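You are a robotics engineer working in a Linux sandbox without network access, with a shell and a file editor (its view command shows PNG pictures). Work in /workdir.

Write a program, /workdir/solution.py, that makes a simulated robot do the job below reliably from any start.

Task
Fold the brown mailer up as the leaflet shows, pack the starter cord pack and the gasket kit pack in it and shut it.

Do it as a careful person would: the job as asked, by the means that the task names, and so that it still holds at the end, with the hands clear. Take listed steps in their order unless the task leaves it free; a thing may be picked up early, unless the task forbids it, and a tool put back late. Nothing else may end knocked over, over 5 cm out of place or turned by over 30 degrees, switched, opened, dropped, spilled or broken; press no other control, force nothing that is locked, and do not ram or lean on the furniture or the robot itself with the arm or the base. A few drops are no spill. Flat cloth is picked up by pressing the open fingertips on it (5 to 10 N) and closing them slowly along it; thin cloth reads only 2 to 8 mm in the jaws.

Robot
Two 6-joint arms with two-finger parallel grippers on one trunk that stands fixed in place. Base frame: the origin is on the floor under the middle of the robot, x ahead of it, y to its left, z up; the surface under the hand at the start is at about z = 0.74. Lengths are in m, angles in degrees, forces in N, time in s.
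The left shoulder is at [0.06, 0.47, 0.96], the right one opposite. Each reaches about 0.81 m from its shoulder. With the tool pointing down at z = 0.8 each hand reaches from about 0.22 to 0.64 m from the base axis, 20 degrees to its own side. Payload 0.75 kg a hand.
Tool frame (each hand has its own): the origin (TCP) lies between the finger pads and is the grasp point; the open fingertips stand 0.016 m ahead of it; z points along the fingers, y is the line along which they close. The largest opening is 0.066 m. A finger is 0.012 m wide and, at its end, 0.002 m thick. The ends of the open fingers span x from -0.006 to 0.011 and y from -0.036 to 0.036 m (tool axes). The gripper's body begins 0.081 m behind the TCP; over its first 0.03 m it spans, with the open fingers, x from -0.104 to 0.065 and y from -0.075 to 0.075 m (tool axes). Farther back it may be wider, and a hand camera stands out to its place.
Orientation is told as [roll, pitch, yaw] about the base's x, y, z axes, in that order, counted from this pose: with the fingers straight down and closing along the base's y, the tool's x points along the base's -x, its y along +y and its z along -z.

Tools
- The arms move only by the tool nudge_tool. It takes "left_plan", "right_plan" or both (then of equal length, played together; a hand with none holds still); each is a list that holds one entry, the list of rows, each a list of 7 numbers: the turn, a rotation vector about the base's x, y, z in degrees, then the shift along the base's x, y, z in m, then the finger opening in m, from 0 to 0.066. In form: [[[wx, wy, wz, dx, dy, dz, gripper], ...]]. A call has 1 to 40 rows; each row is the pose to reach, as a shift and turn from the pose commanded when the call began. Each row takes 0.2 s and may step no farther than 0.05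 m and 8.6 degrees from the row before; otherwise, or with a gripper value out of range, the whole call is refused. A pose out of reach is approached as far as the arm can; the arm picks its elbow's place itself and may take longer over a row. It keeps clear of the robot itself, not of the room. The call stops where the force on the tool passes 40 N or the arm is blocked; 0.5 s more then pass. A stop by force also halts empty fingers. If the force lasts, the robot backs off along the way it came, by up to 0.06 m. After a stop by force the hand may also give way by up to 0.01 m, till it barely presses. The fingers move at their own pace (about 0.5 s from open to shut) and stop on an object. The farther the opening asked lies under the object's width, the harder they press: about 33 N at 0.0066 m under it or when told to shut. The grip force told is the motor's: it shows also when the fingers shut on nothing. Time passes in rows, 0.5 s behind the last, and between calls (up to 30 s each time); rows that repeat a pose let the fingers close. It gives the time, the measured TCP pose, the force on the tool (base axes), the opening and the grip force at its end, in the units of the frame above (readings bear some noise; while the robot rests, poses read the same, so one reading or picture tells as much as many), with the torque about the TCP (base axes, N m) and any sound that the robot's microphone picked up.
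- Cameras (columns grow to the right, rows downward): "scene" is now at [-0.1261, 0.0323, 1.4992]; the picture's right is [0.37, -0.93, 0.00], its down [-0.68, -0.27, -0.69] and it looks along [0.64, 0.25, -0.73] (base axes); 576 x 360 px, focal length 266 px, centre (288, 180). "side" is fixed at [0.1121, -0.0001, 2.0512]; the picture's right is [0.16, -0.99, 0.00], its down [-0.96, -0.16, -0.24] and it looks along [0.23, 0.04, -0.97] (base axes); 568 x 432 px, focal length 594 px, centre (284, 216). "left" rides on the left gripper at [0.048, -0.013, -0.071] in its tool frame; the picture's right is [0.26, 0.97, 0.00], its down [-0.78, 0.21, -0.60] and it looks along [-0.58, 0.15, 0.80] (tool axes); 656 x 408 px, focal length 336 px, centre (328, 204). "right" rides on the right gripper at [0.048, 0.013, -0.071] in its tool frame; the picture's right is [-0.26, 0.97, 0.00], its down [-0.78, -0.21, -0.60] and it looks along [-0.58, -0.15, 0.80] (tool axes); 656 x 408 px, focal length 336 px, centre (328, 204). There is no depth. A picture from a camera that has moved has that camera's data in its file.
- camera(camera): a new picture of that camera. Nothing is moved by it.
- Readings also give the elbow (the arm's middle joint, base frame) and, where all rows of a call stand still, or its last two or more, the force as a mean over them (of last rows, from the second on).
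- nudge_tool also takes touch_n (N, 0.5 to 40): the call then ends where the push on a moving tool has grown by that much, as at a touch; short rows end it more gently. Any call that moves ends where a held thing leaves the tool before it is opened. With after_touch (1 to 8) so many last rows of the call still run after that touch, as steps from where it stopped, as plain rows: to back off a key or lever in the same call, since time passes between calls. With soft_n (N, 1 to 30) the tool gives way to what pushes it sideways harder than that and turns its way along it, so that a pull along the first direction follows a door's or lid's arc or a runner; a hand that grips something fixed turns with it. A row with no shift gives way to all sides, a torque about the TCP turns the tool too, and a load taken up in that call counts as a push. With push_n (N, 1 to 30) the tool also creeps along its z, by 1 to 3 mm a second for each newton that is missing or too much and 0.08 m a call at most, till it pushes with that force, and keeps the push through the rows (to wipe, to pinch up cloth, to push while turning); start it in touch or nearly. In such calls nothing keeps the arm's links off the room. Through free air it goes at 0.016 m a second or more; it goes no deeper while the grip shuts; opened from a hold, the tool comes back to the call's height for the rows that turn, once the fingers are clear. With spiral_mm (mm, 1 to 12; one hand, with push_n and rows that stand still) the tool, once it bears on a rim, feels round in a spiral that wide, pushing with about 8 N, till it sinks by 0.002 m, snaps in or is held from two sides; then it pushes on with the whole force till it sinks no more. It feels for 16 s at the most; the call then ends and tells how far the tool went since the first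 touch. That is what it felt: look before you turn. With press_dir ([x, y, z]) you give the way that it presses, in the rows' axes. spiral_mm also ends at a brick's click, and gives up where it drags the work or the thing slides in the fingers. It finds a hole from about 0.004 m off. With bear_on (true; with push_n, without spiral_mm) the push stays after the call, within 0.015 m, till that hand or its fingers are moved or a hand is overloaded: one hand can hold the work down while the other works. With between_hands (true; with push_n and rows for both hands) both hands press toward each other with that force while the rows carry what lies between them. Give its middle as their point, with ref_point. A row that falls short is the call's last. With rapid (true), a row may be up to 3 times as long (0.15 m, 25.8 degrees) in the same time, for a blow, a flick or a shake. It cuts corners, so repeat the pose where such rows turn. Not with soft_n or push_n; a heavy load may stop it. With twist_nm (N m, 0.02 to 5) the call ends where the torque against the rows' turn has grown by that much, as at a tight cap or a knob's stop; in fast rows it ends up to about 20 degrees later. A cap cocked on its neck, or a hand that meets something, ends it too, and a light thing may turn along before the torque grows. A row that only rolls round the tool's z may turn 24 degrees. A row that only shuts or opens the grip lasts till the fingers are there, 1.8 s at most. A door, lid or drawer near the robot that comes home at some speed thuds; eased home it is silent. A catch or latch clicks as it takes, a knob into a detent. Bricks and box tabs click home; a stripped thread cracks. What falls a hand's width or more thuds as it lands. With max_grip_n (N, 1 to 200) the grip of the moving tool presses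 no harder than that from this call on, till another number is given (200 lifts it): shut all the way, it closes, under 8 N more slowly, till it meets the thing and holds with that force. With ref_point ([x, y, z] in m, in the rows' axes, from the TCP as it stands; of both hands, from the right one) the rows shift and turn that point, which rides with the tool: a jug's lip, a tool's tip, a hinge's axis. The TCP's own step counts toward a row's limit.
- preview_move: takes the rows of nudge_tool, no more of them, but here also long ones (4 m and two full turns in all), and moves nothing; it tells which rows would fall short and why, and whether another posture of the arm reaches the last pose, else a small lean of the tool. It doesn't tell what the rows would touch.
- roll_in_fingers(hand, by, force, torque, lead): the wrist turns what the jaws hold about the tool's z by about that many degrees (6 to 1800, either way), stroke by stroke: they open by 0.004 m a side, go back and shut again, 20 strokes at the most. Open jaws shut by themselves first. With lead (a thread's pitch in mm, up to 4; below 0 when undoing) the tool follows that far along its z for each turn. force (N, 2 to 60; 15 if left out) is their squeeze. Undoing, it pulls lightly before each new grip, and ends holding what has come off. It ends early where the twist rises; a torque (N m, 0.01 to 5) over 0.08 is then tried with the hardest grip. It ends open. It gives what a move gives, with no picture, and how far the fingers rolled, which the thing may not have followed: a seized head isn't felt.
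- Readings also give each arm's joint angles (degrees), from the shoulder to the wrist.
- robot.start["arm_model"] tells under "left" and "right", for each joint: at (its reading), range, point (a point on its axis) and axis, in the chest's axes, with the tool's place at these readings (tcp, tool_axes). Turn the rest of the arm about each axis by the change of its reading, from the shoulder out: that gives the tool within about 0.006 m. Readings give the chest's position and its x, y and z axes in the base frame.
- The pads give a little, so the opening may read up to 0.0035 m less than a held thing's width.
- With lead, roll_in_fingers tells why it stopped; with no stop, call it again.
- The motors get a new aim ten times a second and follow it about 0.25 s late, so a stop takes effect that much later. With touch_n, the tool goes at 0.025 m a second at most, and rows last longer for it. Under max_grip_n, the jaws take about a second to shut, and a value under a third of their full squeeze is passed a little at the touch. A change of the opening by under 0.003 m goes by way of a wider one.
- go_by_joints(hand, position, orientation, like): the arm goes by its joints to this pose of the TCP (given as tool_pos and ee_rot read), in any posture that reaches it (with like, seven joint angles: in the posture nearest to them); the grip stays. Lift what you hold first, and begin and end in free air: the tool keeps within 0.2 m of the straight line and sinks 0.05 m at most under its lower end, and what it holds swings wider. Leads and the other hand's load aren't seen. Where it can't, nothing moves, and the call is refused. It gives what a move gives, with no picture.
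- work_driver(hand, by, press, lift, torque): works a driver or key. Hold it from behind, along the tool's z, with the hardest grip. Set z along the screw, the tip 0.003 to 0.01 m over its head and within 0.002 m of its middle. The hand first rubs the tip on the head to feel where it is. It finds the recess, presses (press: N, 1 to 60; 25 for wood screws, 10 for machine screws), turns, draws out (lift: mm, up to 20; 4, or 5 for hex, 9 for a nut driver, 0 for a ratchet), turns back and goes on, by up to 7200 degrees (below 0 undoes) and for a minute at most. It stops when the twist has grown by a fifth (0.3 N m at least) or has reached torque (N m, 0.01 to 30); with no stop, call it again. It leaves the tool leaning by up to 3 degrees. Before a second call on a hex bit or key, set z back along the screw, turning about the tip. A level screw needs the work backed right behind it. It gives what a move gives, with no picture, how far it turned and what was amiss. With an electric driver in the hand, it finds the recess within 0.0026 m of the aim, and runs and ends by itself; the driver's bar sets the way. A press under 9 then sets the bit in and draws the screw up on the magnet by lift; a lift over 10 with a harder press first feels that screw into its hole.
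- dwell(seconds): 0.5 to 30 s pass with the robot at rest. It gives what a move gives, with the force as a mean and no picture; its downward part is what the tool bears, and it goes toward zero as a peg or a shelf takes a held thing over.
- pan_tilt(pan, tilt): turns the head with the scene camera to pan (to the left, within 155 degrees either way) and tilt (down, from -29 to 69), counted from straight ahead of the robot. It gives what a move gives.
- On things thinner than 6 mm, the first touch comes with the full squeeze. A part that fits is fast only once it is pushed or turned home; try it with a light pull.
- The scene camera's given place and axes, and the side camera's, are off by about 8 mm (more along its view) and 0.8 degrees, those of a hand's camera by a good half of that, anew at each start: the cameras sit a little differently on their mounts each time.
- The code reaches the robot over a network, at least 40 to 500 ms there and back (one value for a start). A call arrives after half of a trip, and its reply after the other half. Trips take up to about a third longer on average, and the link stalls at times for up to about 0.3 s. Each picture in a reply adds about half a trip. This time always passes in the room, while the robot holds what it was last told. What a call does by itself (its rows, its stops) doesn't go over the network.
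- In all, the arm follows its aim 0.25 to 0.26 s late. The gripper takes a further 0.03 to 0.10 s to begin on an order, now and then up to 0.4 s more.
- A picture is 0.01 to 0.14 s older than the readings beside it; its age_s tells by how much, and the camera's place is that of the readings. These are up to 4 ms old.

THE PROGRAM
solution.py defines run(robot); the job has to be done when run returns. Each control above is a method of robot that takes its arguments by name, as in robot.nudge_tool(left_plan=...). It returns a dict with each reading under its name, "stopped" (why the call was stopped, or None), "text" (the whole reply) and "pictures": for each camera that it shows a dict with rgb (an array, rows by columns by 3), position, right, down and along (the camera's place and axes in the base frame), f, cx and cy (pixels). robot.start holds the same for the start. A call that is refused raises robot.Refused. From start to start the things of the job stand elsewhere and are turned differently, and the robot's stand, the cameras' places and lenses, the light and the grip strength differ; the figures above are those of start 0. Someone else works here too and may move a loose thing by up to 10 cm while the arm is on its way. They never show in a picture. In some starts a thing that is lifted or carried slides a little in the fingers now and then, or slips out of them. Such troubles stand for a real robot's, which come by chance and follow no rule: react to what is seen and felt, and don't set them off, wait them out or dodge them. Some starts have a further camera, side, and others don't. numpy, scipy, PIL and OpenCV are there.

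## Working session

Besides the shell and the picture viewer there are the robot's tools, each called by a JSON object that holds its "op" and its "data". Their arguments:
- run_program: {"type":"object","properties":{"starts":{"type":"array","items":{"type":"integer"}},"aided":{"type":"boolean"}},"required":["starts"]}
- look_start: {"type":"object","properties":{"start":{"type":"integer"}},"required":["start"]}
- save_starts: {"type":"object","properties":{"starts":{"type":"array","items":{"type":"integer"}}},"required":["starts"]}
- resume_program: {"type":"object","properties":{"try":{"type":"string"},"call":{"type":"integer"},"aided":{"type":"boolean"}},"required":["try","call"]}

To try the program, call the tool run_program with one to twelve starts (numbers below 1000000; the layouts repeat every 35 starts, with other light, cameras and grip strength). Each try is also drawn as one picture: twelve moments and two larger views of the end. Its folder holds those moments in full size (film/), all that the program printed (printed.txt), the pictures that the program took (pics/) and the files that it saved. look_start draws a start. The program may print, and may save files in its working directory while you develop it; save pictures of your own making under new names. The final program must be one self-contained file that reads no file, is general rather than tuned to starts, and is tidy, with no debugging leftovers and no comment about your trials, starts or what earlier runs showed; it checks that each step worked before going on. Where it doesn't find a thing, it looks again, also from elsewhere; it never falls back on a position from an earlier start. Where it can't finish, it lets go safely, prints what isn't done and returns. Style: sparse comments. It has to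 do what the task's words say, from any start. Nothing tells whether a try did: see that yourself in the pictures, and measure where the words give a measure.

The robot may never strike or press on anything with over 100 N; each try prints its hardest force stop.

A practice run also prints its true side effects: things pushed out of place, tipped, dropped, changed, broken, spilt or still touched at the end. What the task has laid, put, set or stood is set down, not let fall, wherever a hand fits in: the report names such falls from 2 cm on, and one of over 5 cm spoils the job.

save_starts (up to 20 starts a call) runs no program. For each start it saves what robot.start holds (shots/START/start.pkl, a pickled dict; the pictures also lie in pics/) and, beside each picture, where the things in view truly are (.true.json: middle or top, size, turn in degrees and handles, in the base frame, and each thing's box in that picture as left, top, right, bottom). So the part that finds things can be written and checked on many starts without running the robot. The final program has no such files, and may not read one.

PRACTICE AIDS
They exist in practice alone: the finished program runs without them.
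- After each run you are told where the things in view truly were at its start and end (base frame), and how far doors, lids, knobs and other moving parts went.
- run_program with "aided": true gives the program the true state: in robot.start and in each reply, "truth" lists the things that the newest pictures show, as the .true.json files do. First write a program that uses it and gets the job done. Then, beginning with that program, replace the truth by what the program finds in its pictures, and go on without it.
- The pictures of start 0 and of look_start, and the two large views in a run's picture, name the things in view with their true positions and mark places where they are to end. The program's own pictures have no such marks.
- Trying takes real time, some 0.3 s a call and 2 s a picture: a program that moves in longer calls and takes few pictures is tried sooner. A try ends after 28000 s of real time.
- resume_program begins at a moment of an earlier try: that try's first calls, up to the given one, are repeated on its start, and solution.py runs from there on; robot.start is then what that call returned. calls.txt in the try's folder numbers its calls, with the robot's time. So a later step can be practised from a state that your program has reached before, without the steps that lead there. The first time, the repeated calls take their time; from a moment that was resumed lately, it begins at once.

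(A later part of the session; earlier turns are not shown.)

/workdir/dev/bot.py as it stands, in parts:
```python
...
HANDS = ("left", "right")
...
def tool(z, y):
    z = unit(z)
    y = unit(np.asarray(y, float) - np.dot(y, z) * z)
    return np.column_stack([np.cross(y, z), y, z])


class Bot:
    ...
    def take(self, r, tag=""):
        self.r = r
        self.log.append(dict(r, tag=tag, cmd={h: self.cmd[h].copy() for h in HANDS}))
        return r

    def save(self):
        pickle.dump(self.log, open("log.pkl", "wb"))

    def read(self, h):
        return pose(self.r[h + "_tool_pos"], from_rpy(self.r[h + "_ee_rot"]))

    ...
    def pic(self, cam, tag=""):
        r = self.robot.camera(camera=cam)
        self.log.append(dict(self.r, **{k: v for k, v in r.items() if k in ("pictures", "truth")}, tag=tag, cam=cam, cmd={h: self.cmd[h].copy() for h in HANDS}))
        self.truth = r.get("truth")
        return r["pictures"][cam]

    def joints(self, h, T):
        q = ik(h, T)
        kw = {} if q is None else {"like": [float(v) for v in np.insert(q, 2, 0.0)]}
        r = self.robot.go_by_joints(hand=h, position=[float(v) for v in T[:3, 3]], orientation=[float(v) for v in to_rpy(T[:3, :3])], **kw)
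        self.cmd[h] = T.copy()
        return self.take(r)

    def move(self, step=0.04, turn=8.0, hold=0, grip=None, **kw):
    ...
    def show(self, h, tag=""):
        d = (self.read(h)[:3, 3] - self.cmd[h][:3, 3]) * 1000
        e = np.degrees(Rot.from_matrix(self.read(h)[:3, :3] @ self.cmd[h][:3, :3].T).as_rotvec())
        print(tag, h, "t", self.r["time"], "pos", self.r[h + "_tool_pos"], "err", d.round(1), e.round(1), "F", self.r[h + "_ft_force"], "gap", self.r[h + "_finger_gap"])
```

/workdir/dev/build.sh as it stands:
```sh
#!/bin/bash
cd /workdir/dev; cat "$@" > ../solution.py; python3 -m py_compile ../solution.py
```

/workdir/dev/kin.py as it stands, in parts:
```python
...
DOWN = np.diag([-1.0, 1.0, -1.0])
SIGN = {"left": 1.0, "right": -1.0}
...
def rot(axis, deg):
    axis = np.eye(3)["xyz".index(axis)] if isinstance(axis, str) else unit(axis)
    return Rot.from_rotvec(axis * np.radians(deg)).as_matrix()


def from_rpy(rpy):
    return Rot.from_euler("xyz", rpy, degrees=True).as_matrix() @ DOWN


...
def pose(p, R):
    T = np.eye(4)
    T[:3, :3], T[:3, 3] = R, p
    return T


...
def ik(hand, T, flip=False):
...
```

{"op": "run_program", "data": {"starts": [0], "aided": true}}

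```text
start 0: the program ran to its end; ended at 55 s after 47 calls; force stops 0; side effects: none; picture: runs/004_start0/film.png
truly, at the start (base frame, m): brown mailer middle [0.335, -0.009, 0.741], turned -92.0 degrees; starter cord pack middle [0.386, 0.281, 0.749], turned 69.0 degrees; brown mailer inside top [0.339, -0.009, 0.743], turned -92.0 degrees; gasket kit pack middle [0.473, -0.213, 0.749], turned 4.0 degrees; brown mailer left inner wall middle [0.341, 0.185, 0.741], turned to 0.0 degrees (shut 90.0, open 0.0); brown mailer left wall top middle [0.34, 0.151, 0.741], turned to 0.0 degrees (shut 90.0, open 0.0); brown mailer right outer wall middle [0.331, -0.134, 0.741], turned to -0.0 degrees (shut 90.0, open 0.0); brown mailer left outer wall middle [0.339, 0.116, 0.741], turned to -0.0 degrees (shut 90.0, open 0.0); brown mailer right wall top middle [0.33, -0.169, 0.741], turned to 0.0 degrees (shut 90.0, open 0.0); brown mailer left back ear middle [0.425, 0.103, 0.741], turned to 0.0 degrees (shut 90.0, open 0.0); brown mailer right back ear middle [0.418, -0.127, 0.741], turned to 0.0 degrees (shut 90.0, open 0.0); brown mailer right front ear middle [0.245, -0.121, 0.741], turned to -0.0 degrees (shut 90.0, open 0.0); brown mailer right inner wall middle [0.329, -0.203, 0.741], turned to 0.0 degrees (shut 90.0, open 0.0); brown mailer left front ear middle [0.252, 0.109, 0.741], turned to -0.0 degrees (shut 90.0, open 0.0); brown mailer back wall middle [0.423, -0.012, 0.741], turned to -0.0 degrees (shut 90.0, open 0.0); brown mailer front wall middle [0.247, -0.006, 0.741], turned to 0.0 degrees (shut 90.0, open 0.0)
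truly, at the end (base frame, m): brown mailer middle [0.335, -0.009, 0.741], turned -92.0 degrees; starter cord pack middle [0.386, 0.281, 0.749], turned 69.0 degrees; brown mailer inside top [0.339, -0.009, 0.743], turned -92.0 degrees; gasket kit pack middle [0.473, -0.213, 0.749], turned 4.0 degrees; brown mailer right inner wall middle [0.329, -0.203, 0.741], turned to 0.0 degrees (shut 90.0, open 0.0); brown mailer left inner wall middle [0.341, 0.185, 0.741], turned to 0.0 degrees (shut 90.0, open 0.0); brown mailer right wall top middle [0.33, -0.169, 0.741], turned to 0.0 degrees (shut 90.0, open 0.0); brown mailer left wall top middle [0.34, 0.151, 0.741], turned to 0.0 degrees (shut 90.0, open 0.0); brown mailer right outer wall middle [0.331, -0.134, 0.741], turned to -0.0 degrees (shut 90.0, open 0.0); brown mailer right front ear middle [0.245, -0.121, 0.741], turned to -0.0 degrees (shut 90.0, open 0.0)
truly, parts that move: brown mailer left inner wall turns from 90 (shut) to 0 (open) degrees: 0 at the start, 0 to 0 on the way, 0 at the end; brown mailer left wall top turns from 90 (shut) to 0 (open) degrees: 0 at the start, 0 to 0 on the way, 0 at the end; brown mailer right outer wall turns from 90 (shut) to 0 (open) degrees: -0 at the start, -0 to -0 on the way, -0 at the end; brown mailer left outer wall turns from 90 (shut) to 0 (open) degrees: -0 at the start, -0 to -0 on the way, -0 at the end; brown mailer right wall top turns from 90 (shut) to 0 (open) degrees: 0 at the start, 0 to 0 on the way, 0 at the end; brown mailer left back ear turns from 90 (shut) to 0 (open) degrees: 0 at the start, 0 to 0 on the way, 0 at the end; brown mailer right back ear turns from 90 (shut) to 0 (open) degrees: 0 at the start, 0 to 0 on the way, 0 at the end; brown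 mailer right front ear turns from 90 (shut) to 0 (open) degrees: -0 at the start, -0 to -0 on the way, -0 at the end
/workdir/runs/004_start0 True
 left t 8.0 pos [0.2492, 0.1048, 0.9773] err [-0.8  4.8 -2.7] [ 1.2  0.4 -0.2] F [-6.7, 10.1, -1.5] gap 0.0659
 left t 9.4 pos [0.249, 0.0249, 0.9159] err [-1.   4.9 -4.1] [ 1.3  0.4 -0.2] F [-6.4, 11.5, -0.1] gap 0.0659
 left t 11.0 pos [0.2195, 0.0978, 0.9313] err [ -0.5  -2.2 -18.7] [ 1.8  0.6 -0.1] F [7.6, -12.7, -1.9] gap 0.0659
 left t 12.6 pos [0.2976, 0.1496, 0.8508] err [-2.4 -0.4  0.8] [ 0.1  0.2 -0.2] F [1.7, -3.1, 4.4] gap 0.0659
 left t 15.9 pos [0.3269, 0.1535, 0.8331] err [ -3.1   3.5 -16.9] [2.  1.8 0.4] F [9.1, -10.3, -3.4] gap 0.0659
 left t 19.2 pos [0.33, 0.1035, 0.8127] err [ 0.   3.5 -7.3] [ 0.7  0.7 -0.4] F [5.7, -4.1, 0.1] gap 0.0659
 left t 20.9 pos [0.4353, 0.0521, 0.8912] err [-4.7  2.1 -8.8] [ 0.5  0.8 -0.1] F [-11.5, 8.9, 0.2] gap 0.0659
 left t 22.4 pos [0.419, 0.1018, 0.7905] err [-1.   1.8 -9.5] [0.8 1.2 0.1] F [6.3, -3.5, -0.1] gap 0.0659
 left t 24.5 pos [0.5485, 0.006, 0.85] err [ -1.5   6.  -10. ] [0.9 1.1 0.1] F [-11.3, 12.2, 3.3] gap 0.0659
 left t 26.0 pos [0.5971, 0.0052, 0.858] err [ -2.9   5.2 -12. ] [0.3 1.6 0.1] F [-10.6, 13.0, 4.4] gap 0.0659
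 right t 32.7 pos [0.25, -0.1058, 0.9729] err [ 0.  -5.8 -7.1] [-1.2  0.5  0.4] F [-5.4, -7.8, -0.8] gap 0.0659
 right t 34.2 pos [0.249, -0.0253, 0.9132] err [-1.  -5.3 -6.8] [-1.2  0.6  0.4] F [-4.8, -9.0, 0.4] gap 0.0659
 right t 35.7 pos [0.2206, -0.098, 0.9347] err [  0.6   2.  -15.3] [-1.6  0.5 -0.2] F [7.0, 10.2, -2.5] gap 0.0659
 right t 37.4 pos [0.2964, -0.15, 0.85] err [-3.6  0.   0. ] [-0.2  0.4 -0. ] F [0.7, 1.7, 3.6] gap 0.0659
 right t 40.6 pos [0.3274, -0.1541, 0.8348] err [ -2.6  -4.1 -15.2] [-1.9  1.6 -0.4] F [8.5, 8.9, -3.6] gap 0.0659
 right t 44.0 pos [0.3287, -0.1019, 0.8158] err [-1.3 -1.9 -4.2] [-0.6  0.3  0.6] F [3.4, 1.6, 1.2] gap 0.0659
 right t 45.8 pos [0.4347, -0.0523, 0.8906] err [-5.3 -2.3 -9.4] [-0.6  0.5  0.3] F [-8.9, -8.2, 0.3] gap 0.0659
 right t 47.4 pos [0.4175, -0.1038, 0.7928] err [-2.5 -3.8 -7.2] [-0.6  1.1 -0.1] F [3.2, 2.3, 1.2] gap 0.0659
 right t 49.2 pos [0.5451, -0.0064, 0.8497] err [ -4.9  -6.4 -10.3] [-0.8  1.4  0. ] F [-9.8, -9.2, 3.1] gap 0.0659
 right t 50.7 pos [0.5969, -0.003, 0.858] err [ -3.1  -3.  -12. ] [-0.4  1.5 -0.2] F [-9.1, -10.2, 3.2] gap 0.0659
```

```bash
cd /workdir/dev && cat > sheet.py <<'E'
import sys,glob,cv2,numpy as np,os
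def sheet(ims,cols=3,w=600,out='/tmp/m.png',labels=None):
    h=int(w*408/656); T=[]
    for i,im in enumerate(ims):
        s=min(w/im.shape[1],h/im.shape[0]); im=cv2.resize(im,None,fx=s,fy=s,interpolation=cv2.INTER_AREA if s<1 else cv2.INTER_CUBIC)
        t=np.zeros((h,w,3),np.uint8); t[:min(h,im.shape[0]),:min(w,im.shape[1])]=im[:h,:w]
        if labels: cv2.putText(t,labels[i],(4,16),0,0.5,(0,0,0),3); cv2.putText(t,labels[i],(4,16),0,0.5,(0,255,255),1)
        T.append(t)
    while len(T)%cols: T.append(np.zeros((h,w,3),np.uint8))
    cv2.imwrite(out,np.vstack([np.hstack(T[i:i+cols]) for i in range(0,len(T),cols)]))
if __name__=='__main__':
    fs=sys.argv[3:]
    sheet([cv2.imread(f) for f in fs],int(sys.argv[1]),int(sys.argv[2]),labels=[os.path.basename(f) for f in fs])
E
python3 sheet.py 3 600 $(ls ../runs/004_start0/pics/*left.png | tail -n +2) $(ls ../runs/004_start0/pics/*right.png | tail -n 2)
```

```text
(no output)
```

View /tmp/m.png

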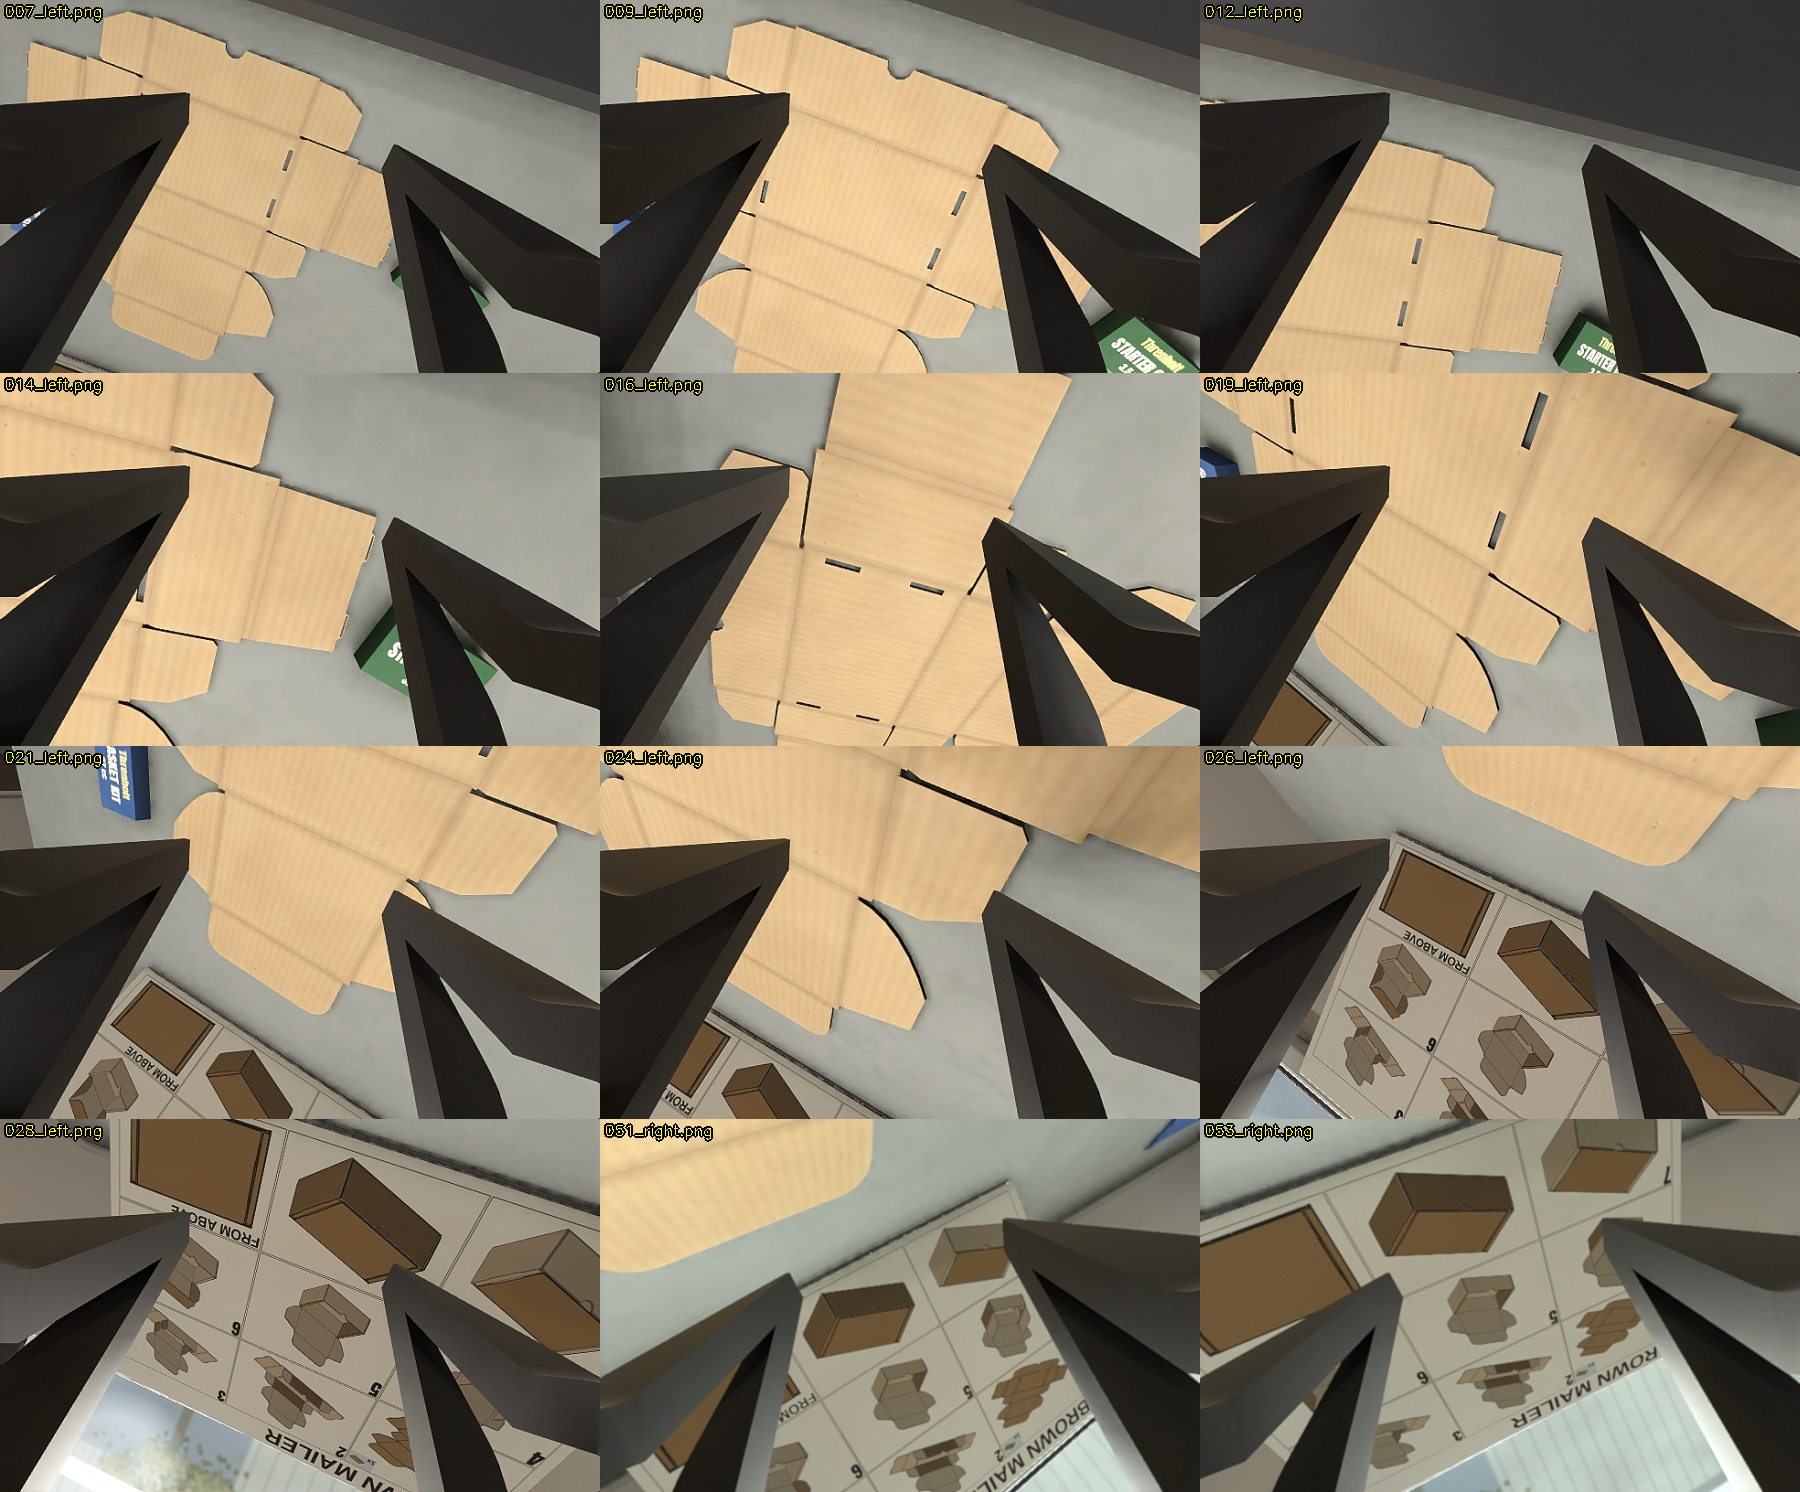

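```bash
cd /workdir/dev && python3 -c "
import cv2,numpy as np
a=cv2.imread('../runs/004_start0/pics/028_left.png')[::-1,::-1]
b=cv2.imread('../runs/004_start0/pics/026_left.png')[::-1,::-1]
A=cv2.resize(a[:330,170:560],None,fx=2.4,fy=2.4,interpolation=cv2.INTER_CUBIC)
B=cv2.resize(b[:330,230:580],None,fx=2.4,fy=2.4,interpolation=cv2.INTER_CUBIC)
cv2.imwrite('/tmp/m.png',np.hstack([A,B]))
"
```

```text
(no output)
```

View /tmp/m.png

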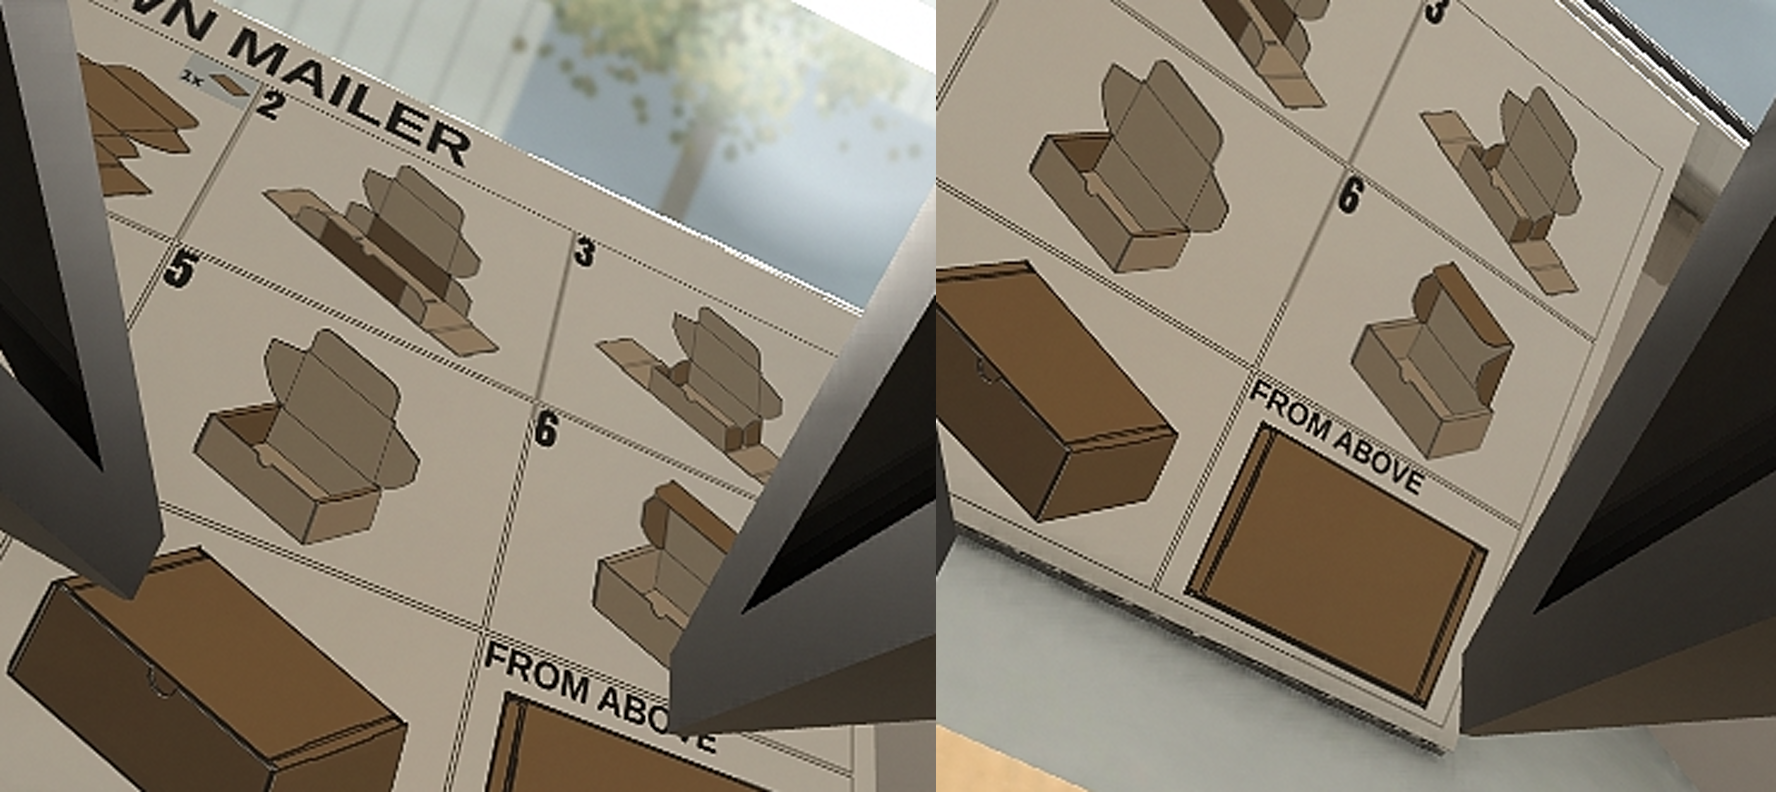

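```bash
cd /workdir/dev && cat > an.py <<'E'
import pickle,cv2,sys,glob
from kin import *
np.set_printoptions(precision=4,suppress=True,linewidth=160)
def load(n):
    d=sorted(glob.glob(f'/workdir/runs/{n:03d}_*'))[0] if isinstance(n,int) else n
    return pickle.load(open(d+'/log.pkl','rb'))
def campose(p): return pose(p['position'],np.column_stack([p['right'],p['down'],p['along']]))
def proj(p,C,X):
    Y=(X-C[:3,3])@C[:3,:3]
    return Y[...,:2]/Y[...,2:]*p['f']+[p['cx']-0.5,p['cy']-0.5]
def rectify(p,C,B,s=2.0,z=0.0015,xr=(-140,300),yr=(-240,240)):
    xs=np.arange(xr[1],xr[0],-1/s)/1000; ys=np.arange(yr[1],yr[0],-1/s)/1000
    X,Y=np.meshgrid(xs,ys,indexing='ij')
    P=np.stack([X,Y,0*X+z],-1)@B[:3,:3].T+B[:3,3]
    uv=proj(p,C,P).astype(np.float32)
    return cv2.remap(p['rgb'][:,:,::-1].copy(),uv[...,0],uv[...,1],cv2.INTER_CUBIC)
E
cat > t1.py <<'E'
from an import *
L=[e for e in load(4) if 'cam' in e]
print([ (i,e['cam']) for i,e in enumerate(L)])
print([t for t in L[1]['truth'] if t['name'] in('brown mailer','brown mailer lid')])
B=pose([0.335,-0.009,0.7415],rot('z',-1.85))
ims=[]
for i in [1,3]:
    p=L[i]['pictures'][L[i]['cam']]
    im=rectify(p,campose(p),B)
    for x in [-119.3,-56.5,56.5,119.6,229.3]: cv2.line(im,(0,int((300-x)*2)),(960,int((300-x)*2)),(0,0,255),1)
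    for y in [-225,-163.2,-156.3,-93.2,93.2,156.3,163.2,225]: cv2.line(im,(int((240-y)*2),0),(int((240-y)*2),880),(0,0,255),1)
    ims.append(im)
cv2.imwrite('/tmp/m.png',np.hstack(ims))
E
python3 t1.py
```

```text
[(0, 'scene'), (1, 'side'), (2, 'left'), (3, 'left'), (4, 'left'), (5, 'left'), (6, 'left'), (7, 'left'), (8, 'left'), (9, 'left'), (10, 'left'), (11, 'left'), (12, 'right'), (13, 'right'), (14, 'right'), (15, 'right'), (16, 'right'), (17, 'right'), (18, 'right'), (19, 'right'), (20, 'right'), (21, 'right')]
[{'name': 'brown mailer', 'centre': [0.335, -0.009, 0.741], 'size': [0.186, 0.113, 0.003], 'yaw': -92.0, 'tilt': 0, 'foot_top_z': [0.74, 0.743]}]
```

View /tmp/m.png

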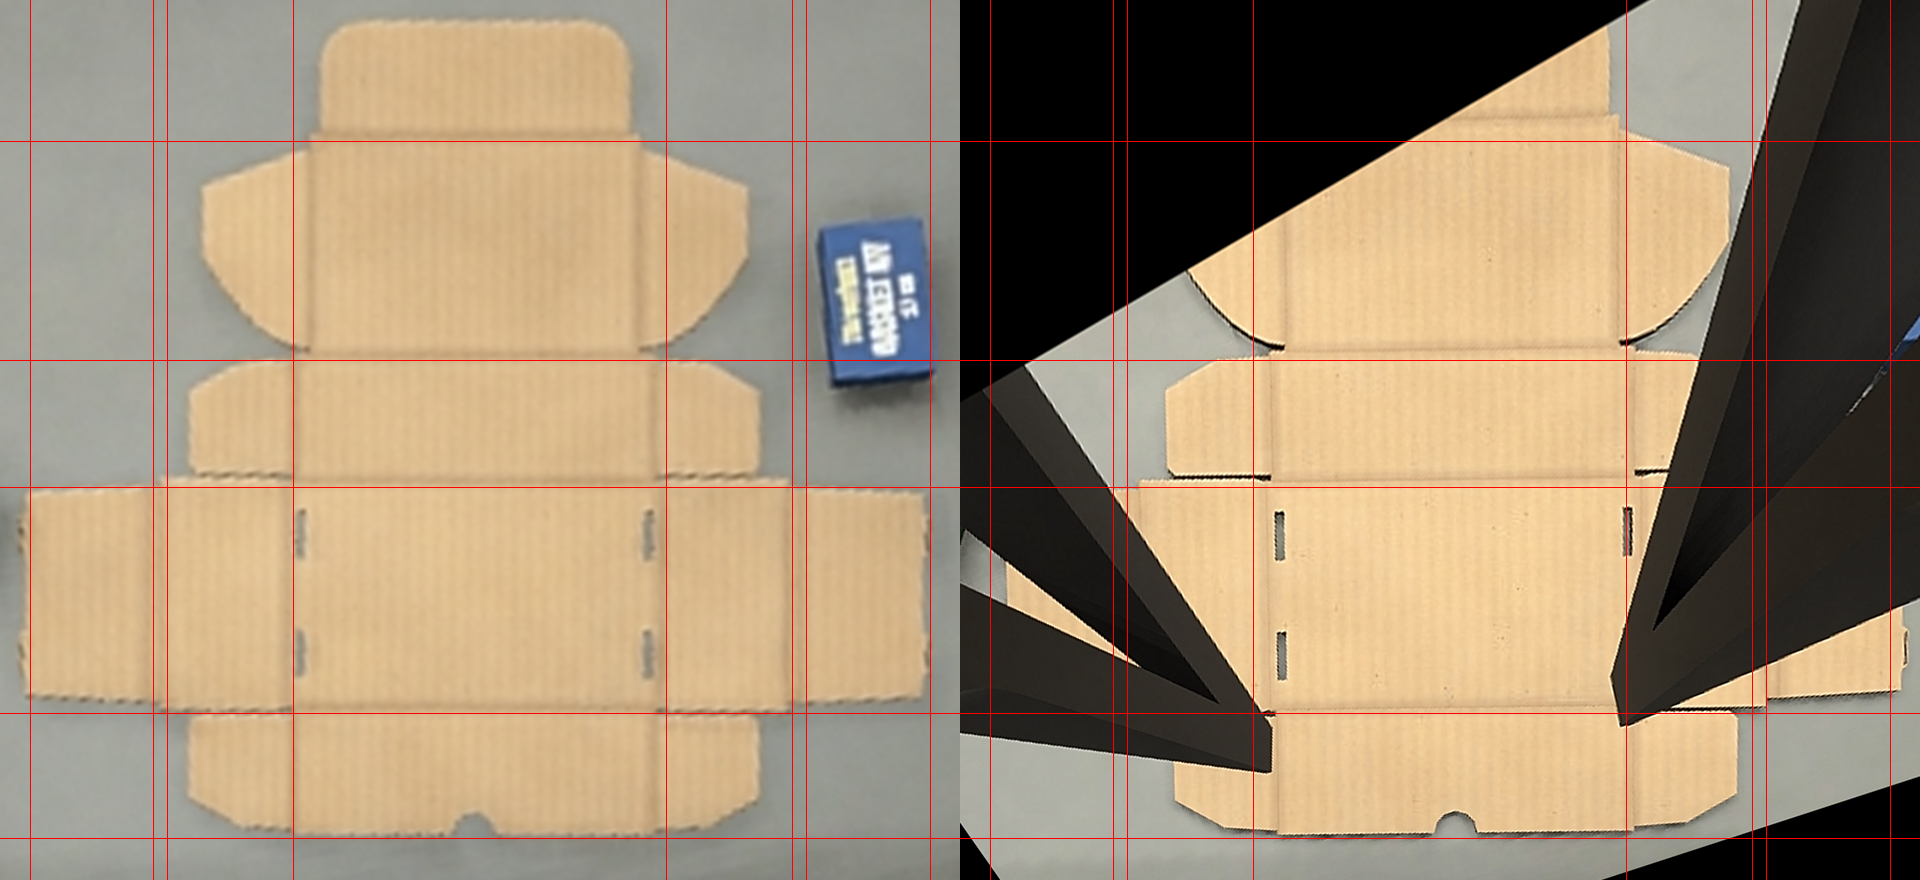

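```bash
cd /workdir/dev && cat > model.py <<'E'
import cv2

THICK = 0.003


def _mirror(pts):
    return [(x, -y) for x, y in pts[::-1]]


def _panels():
    # name: parent, a point on the crease, its axis, outline in the flat blank (mm)
    notch = [(-119.5 + 10 * np.cos(a), 10 * np.sin(a)) for a in np.radians([90, 54, 18, -18, -54, -90])]
    corner = [(267.5 + 18 * np.sin(a), 59 + 18 * np.cos(a)) for a in np.radians([0, 30, 60, 90])]
    P = {
        "base": (None, None, None, [(-56.5, -93.2), (56.5, -93.2), (56.5, 93.2), (-56.5, 93.2)]),
        "front": ("base", (-56.5, 0), (0, 1, 0), [(-56.5, -90), (-56.5, 90), (-119.5, 90)] + notch + [(-119.5, -90)]),
        "back": ("base", (56.5, 0), (0, -1, 0), [(56.5, -90), (119.6, -90), (119.6, 90), (56.5, 90)]),
        "lid": ("back", (119.6, 0), (0, -1, 0), [(119.6, -82), (229.3, -82), (229.3, 82), (119.6, 82)]),
        "tuck": ("lid", (229.3, 0), (0, -1, 0), [(229.3, -77)] + _mirror(corner)[::-1] + corner[::-1] + [(229.3, 77)]),
    }
    ear = [(59.5, 90), (118, 90), (116.5, 116), (101, 140), (63, 140), (59.5, 136.5)]
    sides = {
        "fear": ("front", 90, [(-x, y) for x, y in ear[::-1]]),
        "bear": ("back", 90, ear),
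        "outer": ("base", 93.2, [(-57, 93.2), (57, 93.2), (57, 156.3), (-57, 156.3)]),
        "top": ("outer", 156.3, [(-53, 156.3), (53, 156.3), (53, 163.2), (-53, 163.2)]),
        "inner": ("top", 163.2, [(-53, 163.2), (53, 163.2), (50.5, 224), (-50.5, 224)]),
        "wing": ("lid", 82, [(121.5, 82), (221.5, 82), (203, 135), (168, 135), (152, 126.5), (136, 112), (125, 96)]),
    }
    for name, (parent, y, pts) in sides.items():
        for side, s in (("L", 1), ("R", -1)):
            P[name + side] = (parent + side if parent in sides else parent, (0, s * y), (s, 0, 0), pts if s > 0 else _mirror(pts))
    out = {}
    for k, (parent, at, axis, pts) in P.items():
        pts = np.array(pts, float) / 1000
        if np.sum(pts[:, 0] * np.roll(pts[:, 1], -1) - pts[:, 1] * np.roll(pts[:, 0], -1)) < 0:
            pts = pts[::-1]
        out[k] = (parent, at and np.array([*at, 0.0]) / 1000, axis, np.column_stack([pts, np.zeros(len(pts))]))
    return out


PANELS = _panels()
SLOTS = [np.array([(x + dx, y + dy, 0) for dx, dy in ((-12, -2.3), (-12, 2.3), (12, 2.3), (12, -2.3))]) / 1000 for x in (-30, 30) for y in (-86.4, 86.4)]


def fold(angles):
    T = {"base": np.eye(4)}
    for k, (parent, at, axis, _) in PANELS.items():
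        if parent:
            R = rot(axis, angles.get(k, 0.0))
            T[k] = T[parent] @ pose(at - R @ at, R)
    return T


def apply(T, X):
    return np.asarray(X) @ T[:3, :3].T + T[:3, 3]


def inv(T):
    return pose(-T[:3, :3].T @ T[:3, 3], T[:3, :3].T)


def twist(v):
    return pose(v[3:6], Rot.from_rotvec(v[:3]).as_matrix())


def rim_points(spacing=0.004):
    X, N, K = [], [], []
    polys = [(k, p[3]) for k, p in PANELS.items()]
    flat = [(p[:, :2] * 1000).astype(np.float32) for _, p in polys]
    for k, pts in polys + [("base", s) for s in SLOTS]:
        slot = any(pts is s for s in SLOTS)
        for a, b in zip(pts, np.roll(pts, -1, 0)):
            L = np.linalg.norm(b - a)
            n = np.array([b[1] - a[1], a[0] - b[0], 0]) / L
            m = max(1, int(L / spacing))
            for t in (np.arange(m) + 0.5) / m:
                x = a + t * (b - a)
                if slot or all(cv2.pointPolygonTest(f, tuple((x + d * n)[:2] * 1000), False) < 0 for f in flat for d in (0.001, 0.004)):
                    X.append(x), N.append(n), K.append(k)
    return np.array(X), np.array(N), np.array(K)
E
cat > t2.py <<'E'
from an import *
exec(open('model.py').read())
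from scipy.ndimage import map_coordinates
RX,RN,RK=rim_points()
RX=RX+[0,0,0.0015]
def cardness(rgb):
    f=rgb.astype(np.float32)
    return (f[...,0]-f[...,2])
def fit_flat(p,C,B,ranges=(30,20,12,6,4,3),dbg=None):
    c=cv2.GaussianBlur(cardness(p['rgb']),(0,0),0.7)
    V=cv2.GaussianBlur(p['rgb'].max(2).astype(np.float32),(0,0),0.7)
    H,W=c.shape
    hi=np.percentile(c,95)
    M=inv(C)@B
    for rg in ranges:
        Y=apply(M,RX); ok=Y[:,2]>0.03
        uv=Y[:,:2]/Y[:,2:]*p['f']+[p['cx']-.5,p['cy']-.5]
        t=np.cross([0,0,1],RN); Y2=apply(M,RX+1e-3*t); d=Y2[:,:2]/Y2[:,2:]-Y[:,:2]/Y[:,2:]
        n=np.column_stack([-d[:,1],d[:,0]]); n/=np.linalg.norm(n,axis=1)[:,None]
        ok&=(uv[:,0]>5)&(uv[:,0]<W-5)&(uv[:,1]>5)&(uv[:,1]<H-5)
        s=np.arange(-rg-2,rg+2.01,0.5)
        S=uv[:,None]+s[None,:,None]*n[:,None]
        pr=map_coordinates(c,[S[...,1],S[...,0]],order=1,mode='nearest')
        g=(pr[:,:-4]-pr[:,4:]); sc=s[2:-2]
        S2=S[:,2:-2]+9*n[:,None]
        dark=map_coordinates(V,[S2[...,1],S2[...,0]],order=1,mode='nearest')<90
        g2=g*np.exp(-0.5*(sc/rg)**2)*(~dark)
        j=g2.argmax(1).clip(2,len(sc)-3); I=np.arange(len(j))
        ok&=g2[I,j]>0.2*hi
        ww=np.stack([np.maximum(g[I,j+k]-0.5*g[I,j],0) for k in range(-2,3)],1)+1e-9
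        off=sc[j]+0.5*(ww@np.arange(-2,3))/ww.sum(1)
        tgt=(uv+off[:,None]*n)[ok]; nn=n[ok]; X=RX[ok]
        for it in range(5):
            Y=apply(M,X); u=Y[:,:2]/Y[:,2:]*p['f']+[p['cx']-.5,p['cy']-.5]
            r=((tgt-u)*nn).sum(1)
            gY=np.column_stack([nn,-(nn*Y[:,:2]).sum(1)/Y[:,2]])*p['f']/Y[:,2:]
            J=np.hstack([np.cross(Y,gY),gY])
            w=1/(1+(r/(0.2*rg))**2)
            dx=np.linalg.solve(J.T@(J*w[:,None])+np.diag([1e3]*3+[1e4]*3),J.T@(w*r))
            M=twist(dx)@M
    return B@inv(M),r,ok
if __name__=='__main__':
    L=[e for e in load(4) if 'cam' in e]
    B=pose([0.335,-0.009,0.7415],rot('z',-1.85))
    acc=0;cnt=0; out=[]
    for i,e in enumerate(L):
        h=e['cam'];p=e['pictures'][h]; C0=campose(p)
        if i in (10,11,20,21): continue
        C,r,ok=fit_flat(p,C0,B)
        D=C@inv(C0)
        s=f"{i} {h} n={ok.sum()} mad={np.median(abs(r)):.2f} dcam={((C[:3,3]-C0[:3,3])*1000).round(1)} rot={np.degrees(Rot.from_matrix(D[:3,:3]).as_rotvec()).round(2)}"
        if h in SIGN:
            t=np.array(e[h+'_tool_pos']); s+=f" dtcp={((apply(D,t)-t)*1000).round(1)} q={e[h+'_joint angles']}"
            im=rectify(p,C,B,s=4).astype(np.float32); m=(im.max(2)>90); m=cv2.erode(m.astype(np.uint8),np.ones((25,25)))
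            if h=='left': acc=acc+im*m[...,None]; cnt=cnt+m
        print(s)
    im=(acc/np.maximum(cnt,1)[...,None]).astype(np.uint8)
    for pts in [v[3] for v in PANELS.values()]+SLOTS:
        cv2.polylines(im,[np.round(np.column_stack([240-pts[:,1]*1000,300-pts[:,0]*1000])*4).astype(np.int32)],True,(255,0,0),1)
    cv2.imwrite('/tmp/m.png',im[:,:1020])
E
python3 t2.py
```

```text
0 scene n=465 mad=0.31 dcam=[-16.2   6.7  -1.4] rot=[-0.11 -0.59  0.18]
1 side n=462 mad=0.14 dcam=[-16.1  -4.8 -13.7] rot=[ 0.06 -0.66  0.12]
2 left n=328 mad=0.31 dcam=[3.6 6.7 1.9] rot=[-0.01  1.54 -0.68] dtcp=[1.3 6.4 1.2] q=[52.9, 9.8, 0.0, 96.0, 21.4, 73.3, 48.8]
3 left n=252 mad=0.36 dcam=[4.5 6.4 2.9] rot=[ 0.3   1.59 -0.56] dtcp=[2.1 6.6 2.1] q=[58.8, 25.4, 0.0, 84.5, 21.9, 67.4, 52.7]
4 left n=137 mad=0.19 dcam=[11.5  3.5  6.7] rot=[ 0.34  2.95 -0.64] dtcp=[7.3 4.  6.6] q=[55.3, 24.5, 0.0, 86.1, 23.8, 89.5, 51.2]
5 left n=117 mad=0.52 dcam=[9.7 4.8 7.5] rot=[-0.5   3.19  0.22] dtcp=[4.9 4.1 6.4] q=[46.3, 27.4, 0.0, 95.0, 15.1, 72.6, 39.6]
6 left n=183 mad=0.37 dcam=[6.6 2.  1.5] rot=[ 0.42  1.86 -0.  ] dtcp=[4.2 2.5 0.8] q=[49.8, 24.7, 0.0, 100.9, 0.1, 57.0, -39.9]
7 left n=200 mad=0.30 dcam=[3.8 4.9 0.7] rot=[-0.7   1.39 -0.57] dtcp=[ 1.8  3.6 -0.2] q=[44.6, 24.7, 0.0, 112.6, 46.0, 29.9, 6.3]
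8 left n=146 mad=0.35 dcam=[ 1.   3.5 -0. ] rot=[ 0.    1.09 -0.46] dtcp=[-0.6  3.2 -0.9] q=[40.2, 33.7, 0.0, 78.0, 29.0, 52.5, 25.6]
9 left n=115 mad=0.18 dcam=[2.6 4.4 1. ] rot=[-0.19  1.57 -0.19] dtcp=[ 0.8  4.  -0.5] q=[40.9, 34.2, 0.0, 98.7, 28.3, 27.5, 15.9]
12 right n=325 mad=0.40 dcam=[-5.2  5.1 -6.2] rot=[ 0.84 -2.15 -0.55] dtcp=[-2.2  6.  -5.1] q=[52.6, 10.0, 0.0, 96.5, 21.7, 72.8, 48.0]
13 right n=269 mad=0.49 dcam=[-6.5  6.5 -6.1] rot=[ 0.83 -2.2  -0.56] dtcp=[-3.4  7.4 -4.9] q=[58.7, 25.7, 0.0, 84.7, 22.1, 67.1, 52.2]
14 right n=156 mad=0.40 dcam=[ 1.4  4.5 -3.1] rot=[ 0.58 -0.63 -0.37] dtcp=[ 2.3  5.3 -3.1] q=[55.2, 24.1, 0.0, 86.0, 23.9, 89.7, 51.4]
15 right n=112 mad=0.45 dcam=[ -7.7   6.5 -10.7] rot=[ 0.14 -3.4  -0.21] dtcp=[-2.9  6.7 -9.4] q=[46.3, 27.4, 0.0, 95.3, 15.3, 72.5, 39.8]
16 right n=223 mad=0.55 dcam=[-4.6  7.4 -3.2] rot=[ 0.55 -1.51  0.45] dtcp=[-3.   8.2 -2.4] q=[49.8, 24.4, 0.0, 101.1, 0.0, 57.0, -39.9]
17 right n=191 mad=0.12 dcam=[-4.   4.7 -4.8] rot=[ 0.29 -1.87  0.16] dtcp=[-1.8  5.2 -3.1] q=[45.0, 24.3, 0.0, 112.6, 45.6, 29.8, 6.7]
18 right n=142 mad=0.13 dcam=[-4.8  7.2 -4.4] rot=[ 0.12 -1.99 -0.4 ] dtcp=[-2.3  7.  -2.6] q=[40.3, 33.7, 0.0, 78.2, 28.8, 52.3, 25.4]
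19 right n=129 mad=0.13 dcam=[-4.2  7.8 -2.8] rot=[ 0.47 -1.89 -0.15] dtcp=[-2.2  8.1 -0.7] q=[40.7, 33.5, 0.0, 99.5, 29.0, 27.3, 15.1]
```

View /tmp/m.png

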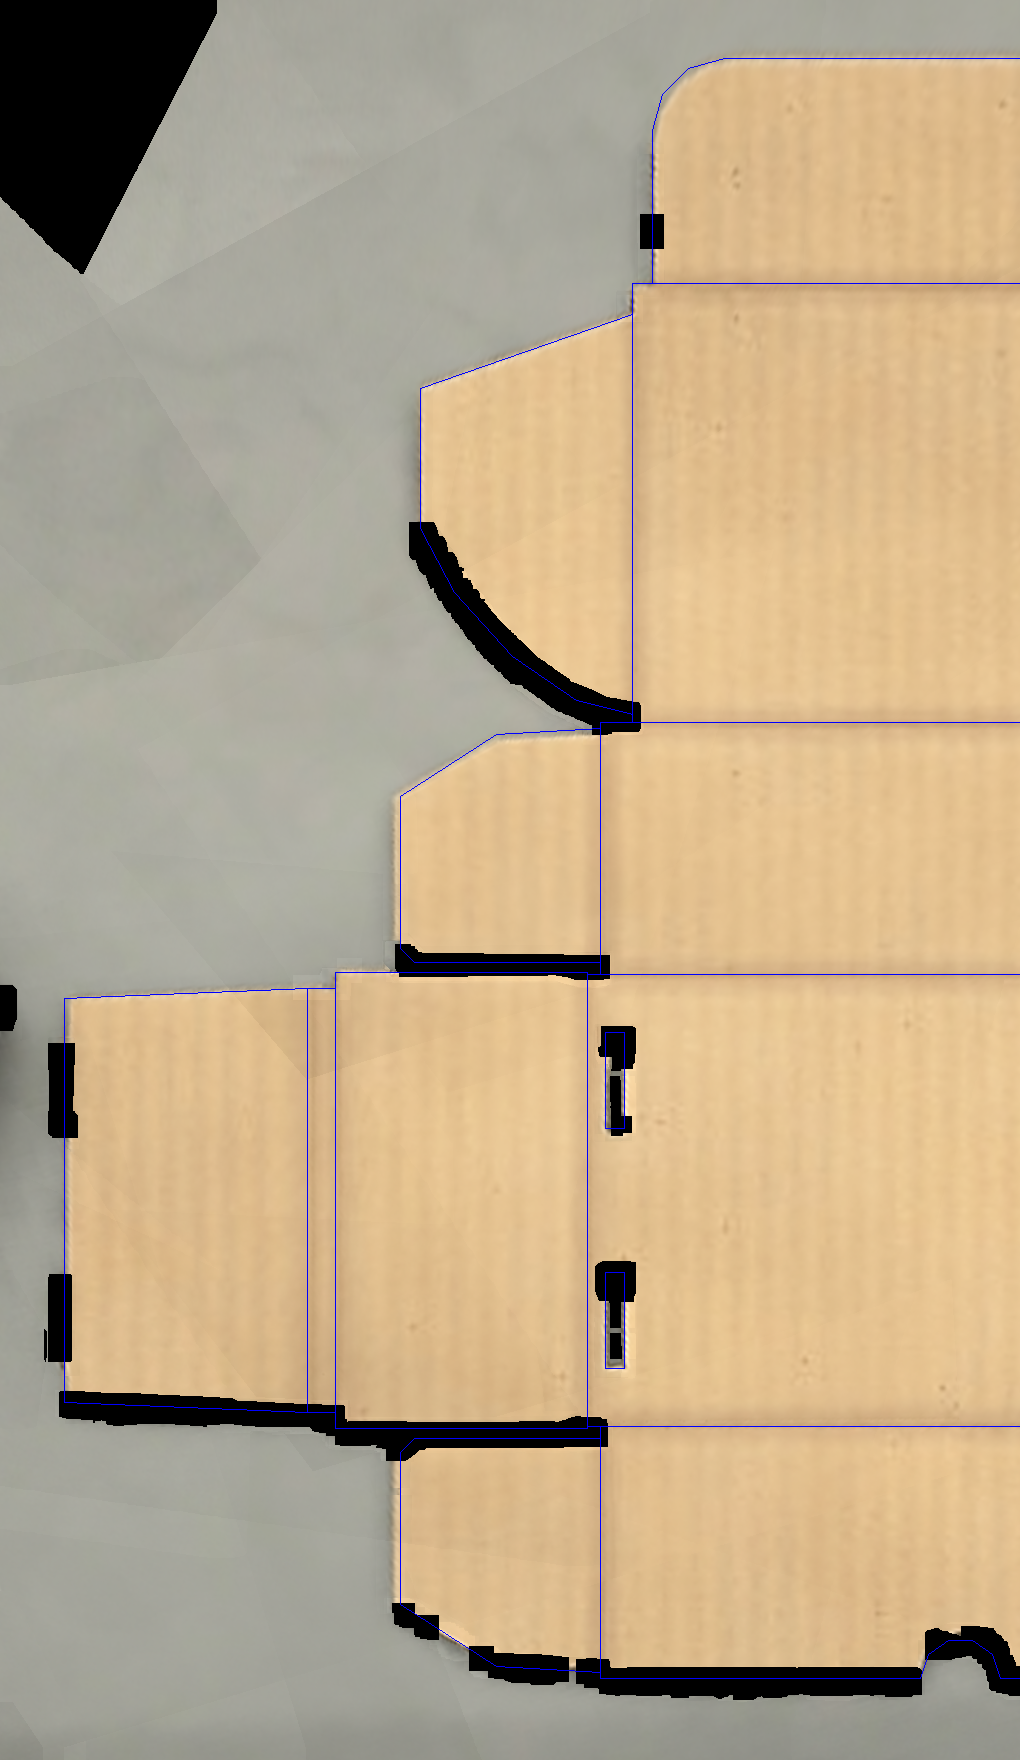

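```bash
cd /workdir/dev && cat > e2.py <<'E'

def ang(r):
    return {t['name'][13:]:round(t['now']) for t in r.get('truth',[]) if abs(t.get('now',0))>0.6}, [(t['centre'],t['yaw'],t['tilt']) for t in r.get('truth',[]) if t['name']=='brown mailer']
def run(robot):
    b = Bot(robot)
    park = {h: pose([0.3, 0.45*SIGN[h], 1.05], DOWN) for h in HANDS}
    for h in HANDS: b.joints(h, park[h])
    b.take(robot.pan_tilt(pan=0, tilt=55))
    for h in HANDS:
        s=SIGN[h]
        b.move(**{h:pose([0.33,0.05*s,0.84],from_rpy([-20*s,10,0]))})
        for g in (0.066,0.044,0.022,0.0):
            b.move(**{h:b.cmd[h]},grip={h:g},hold=3); b.pic(h,'gap')
        b.move(**{h:park[h]},grip={h:0.066})
    TL=pose([0.33,0.12,0.85],DOWN)
    b.move(left=TL)
    TR=pose([0.30,-0.14,0.80],tool([0.1,1,-0.45],[-1,0,0]))
    print(ik('right',TR))
    b.move(right=pose([0.3,-0.2,0.9],TR[:3,:3])); b.move(right=TR); b.show('right'); b.pic('right','prof')
    b.move(left=pose([0.33,0.12,0.85],from_rpy([0,0,-90]))); b.pic('right','prof')
    b.move(left=pose([0.33,0.12,0.85],from_rpy([0,0,90]))); b.pic('right','prof')
    b.move(right=pose([0.3,-0.2,0.9],TR[:3,:3])); b.move(right=park['right'])
    # stiffness
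    R=from_rpy([-20,0,0])
    b.move(left=pose([0.335,0.03,0.80],R),grip={'left':0}); b.pic('side')
    for z in np.arange(0.775,0.715,-0.005):
        b.move(left=pose([0.335,0.03,z],R),hold=2); b.show('left',f'{z:.3f}')
    for x in (0.34,0.345,0.35,0.36,0.37):
        b.move(left=pose([x,0.03,0.735],R),hold=2); b.show('left',f'x{x:.3f}'); print(ang(b.r))
    b.move(left=pose([0.37,0.03,0.8],R))
    b.save()
E
./build.sh kin.py bot.py e2.py
```

```text
(no output)
```

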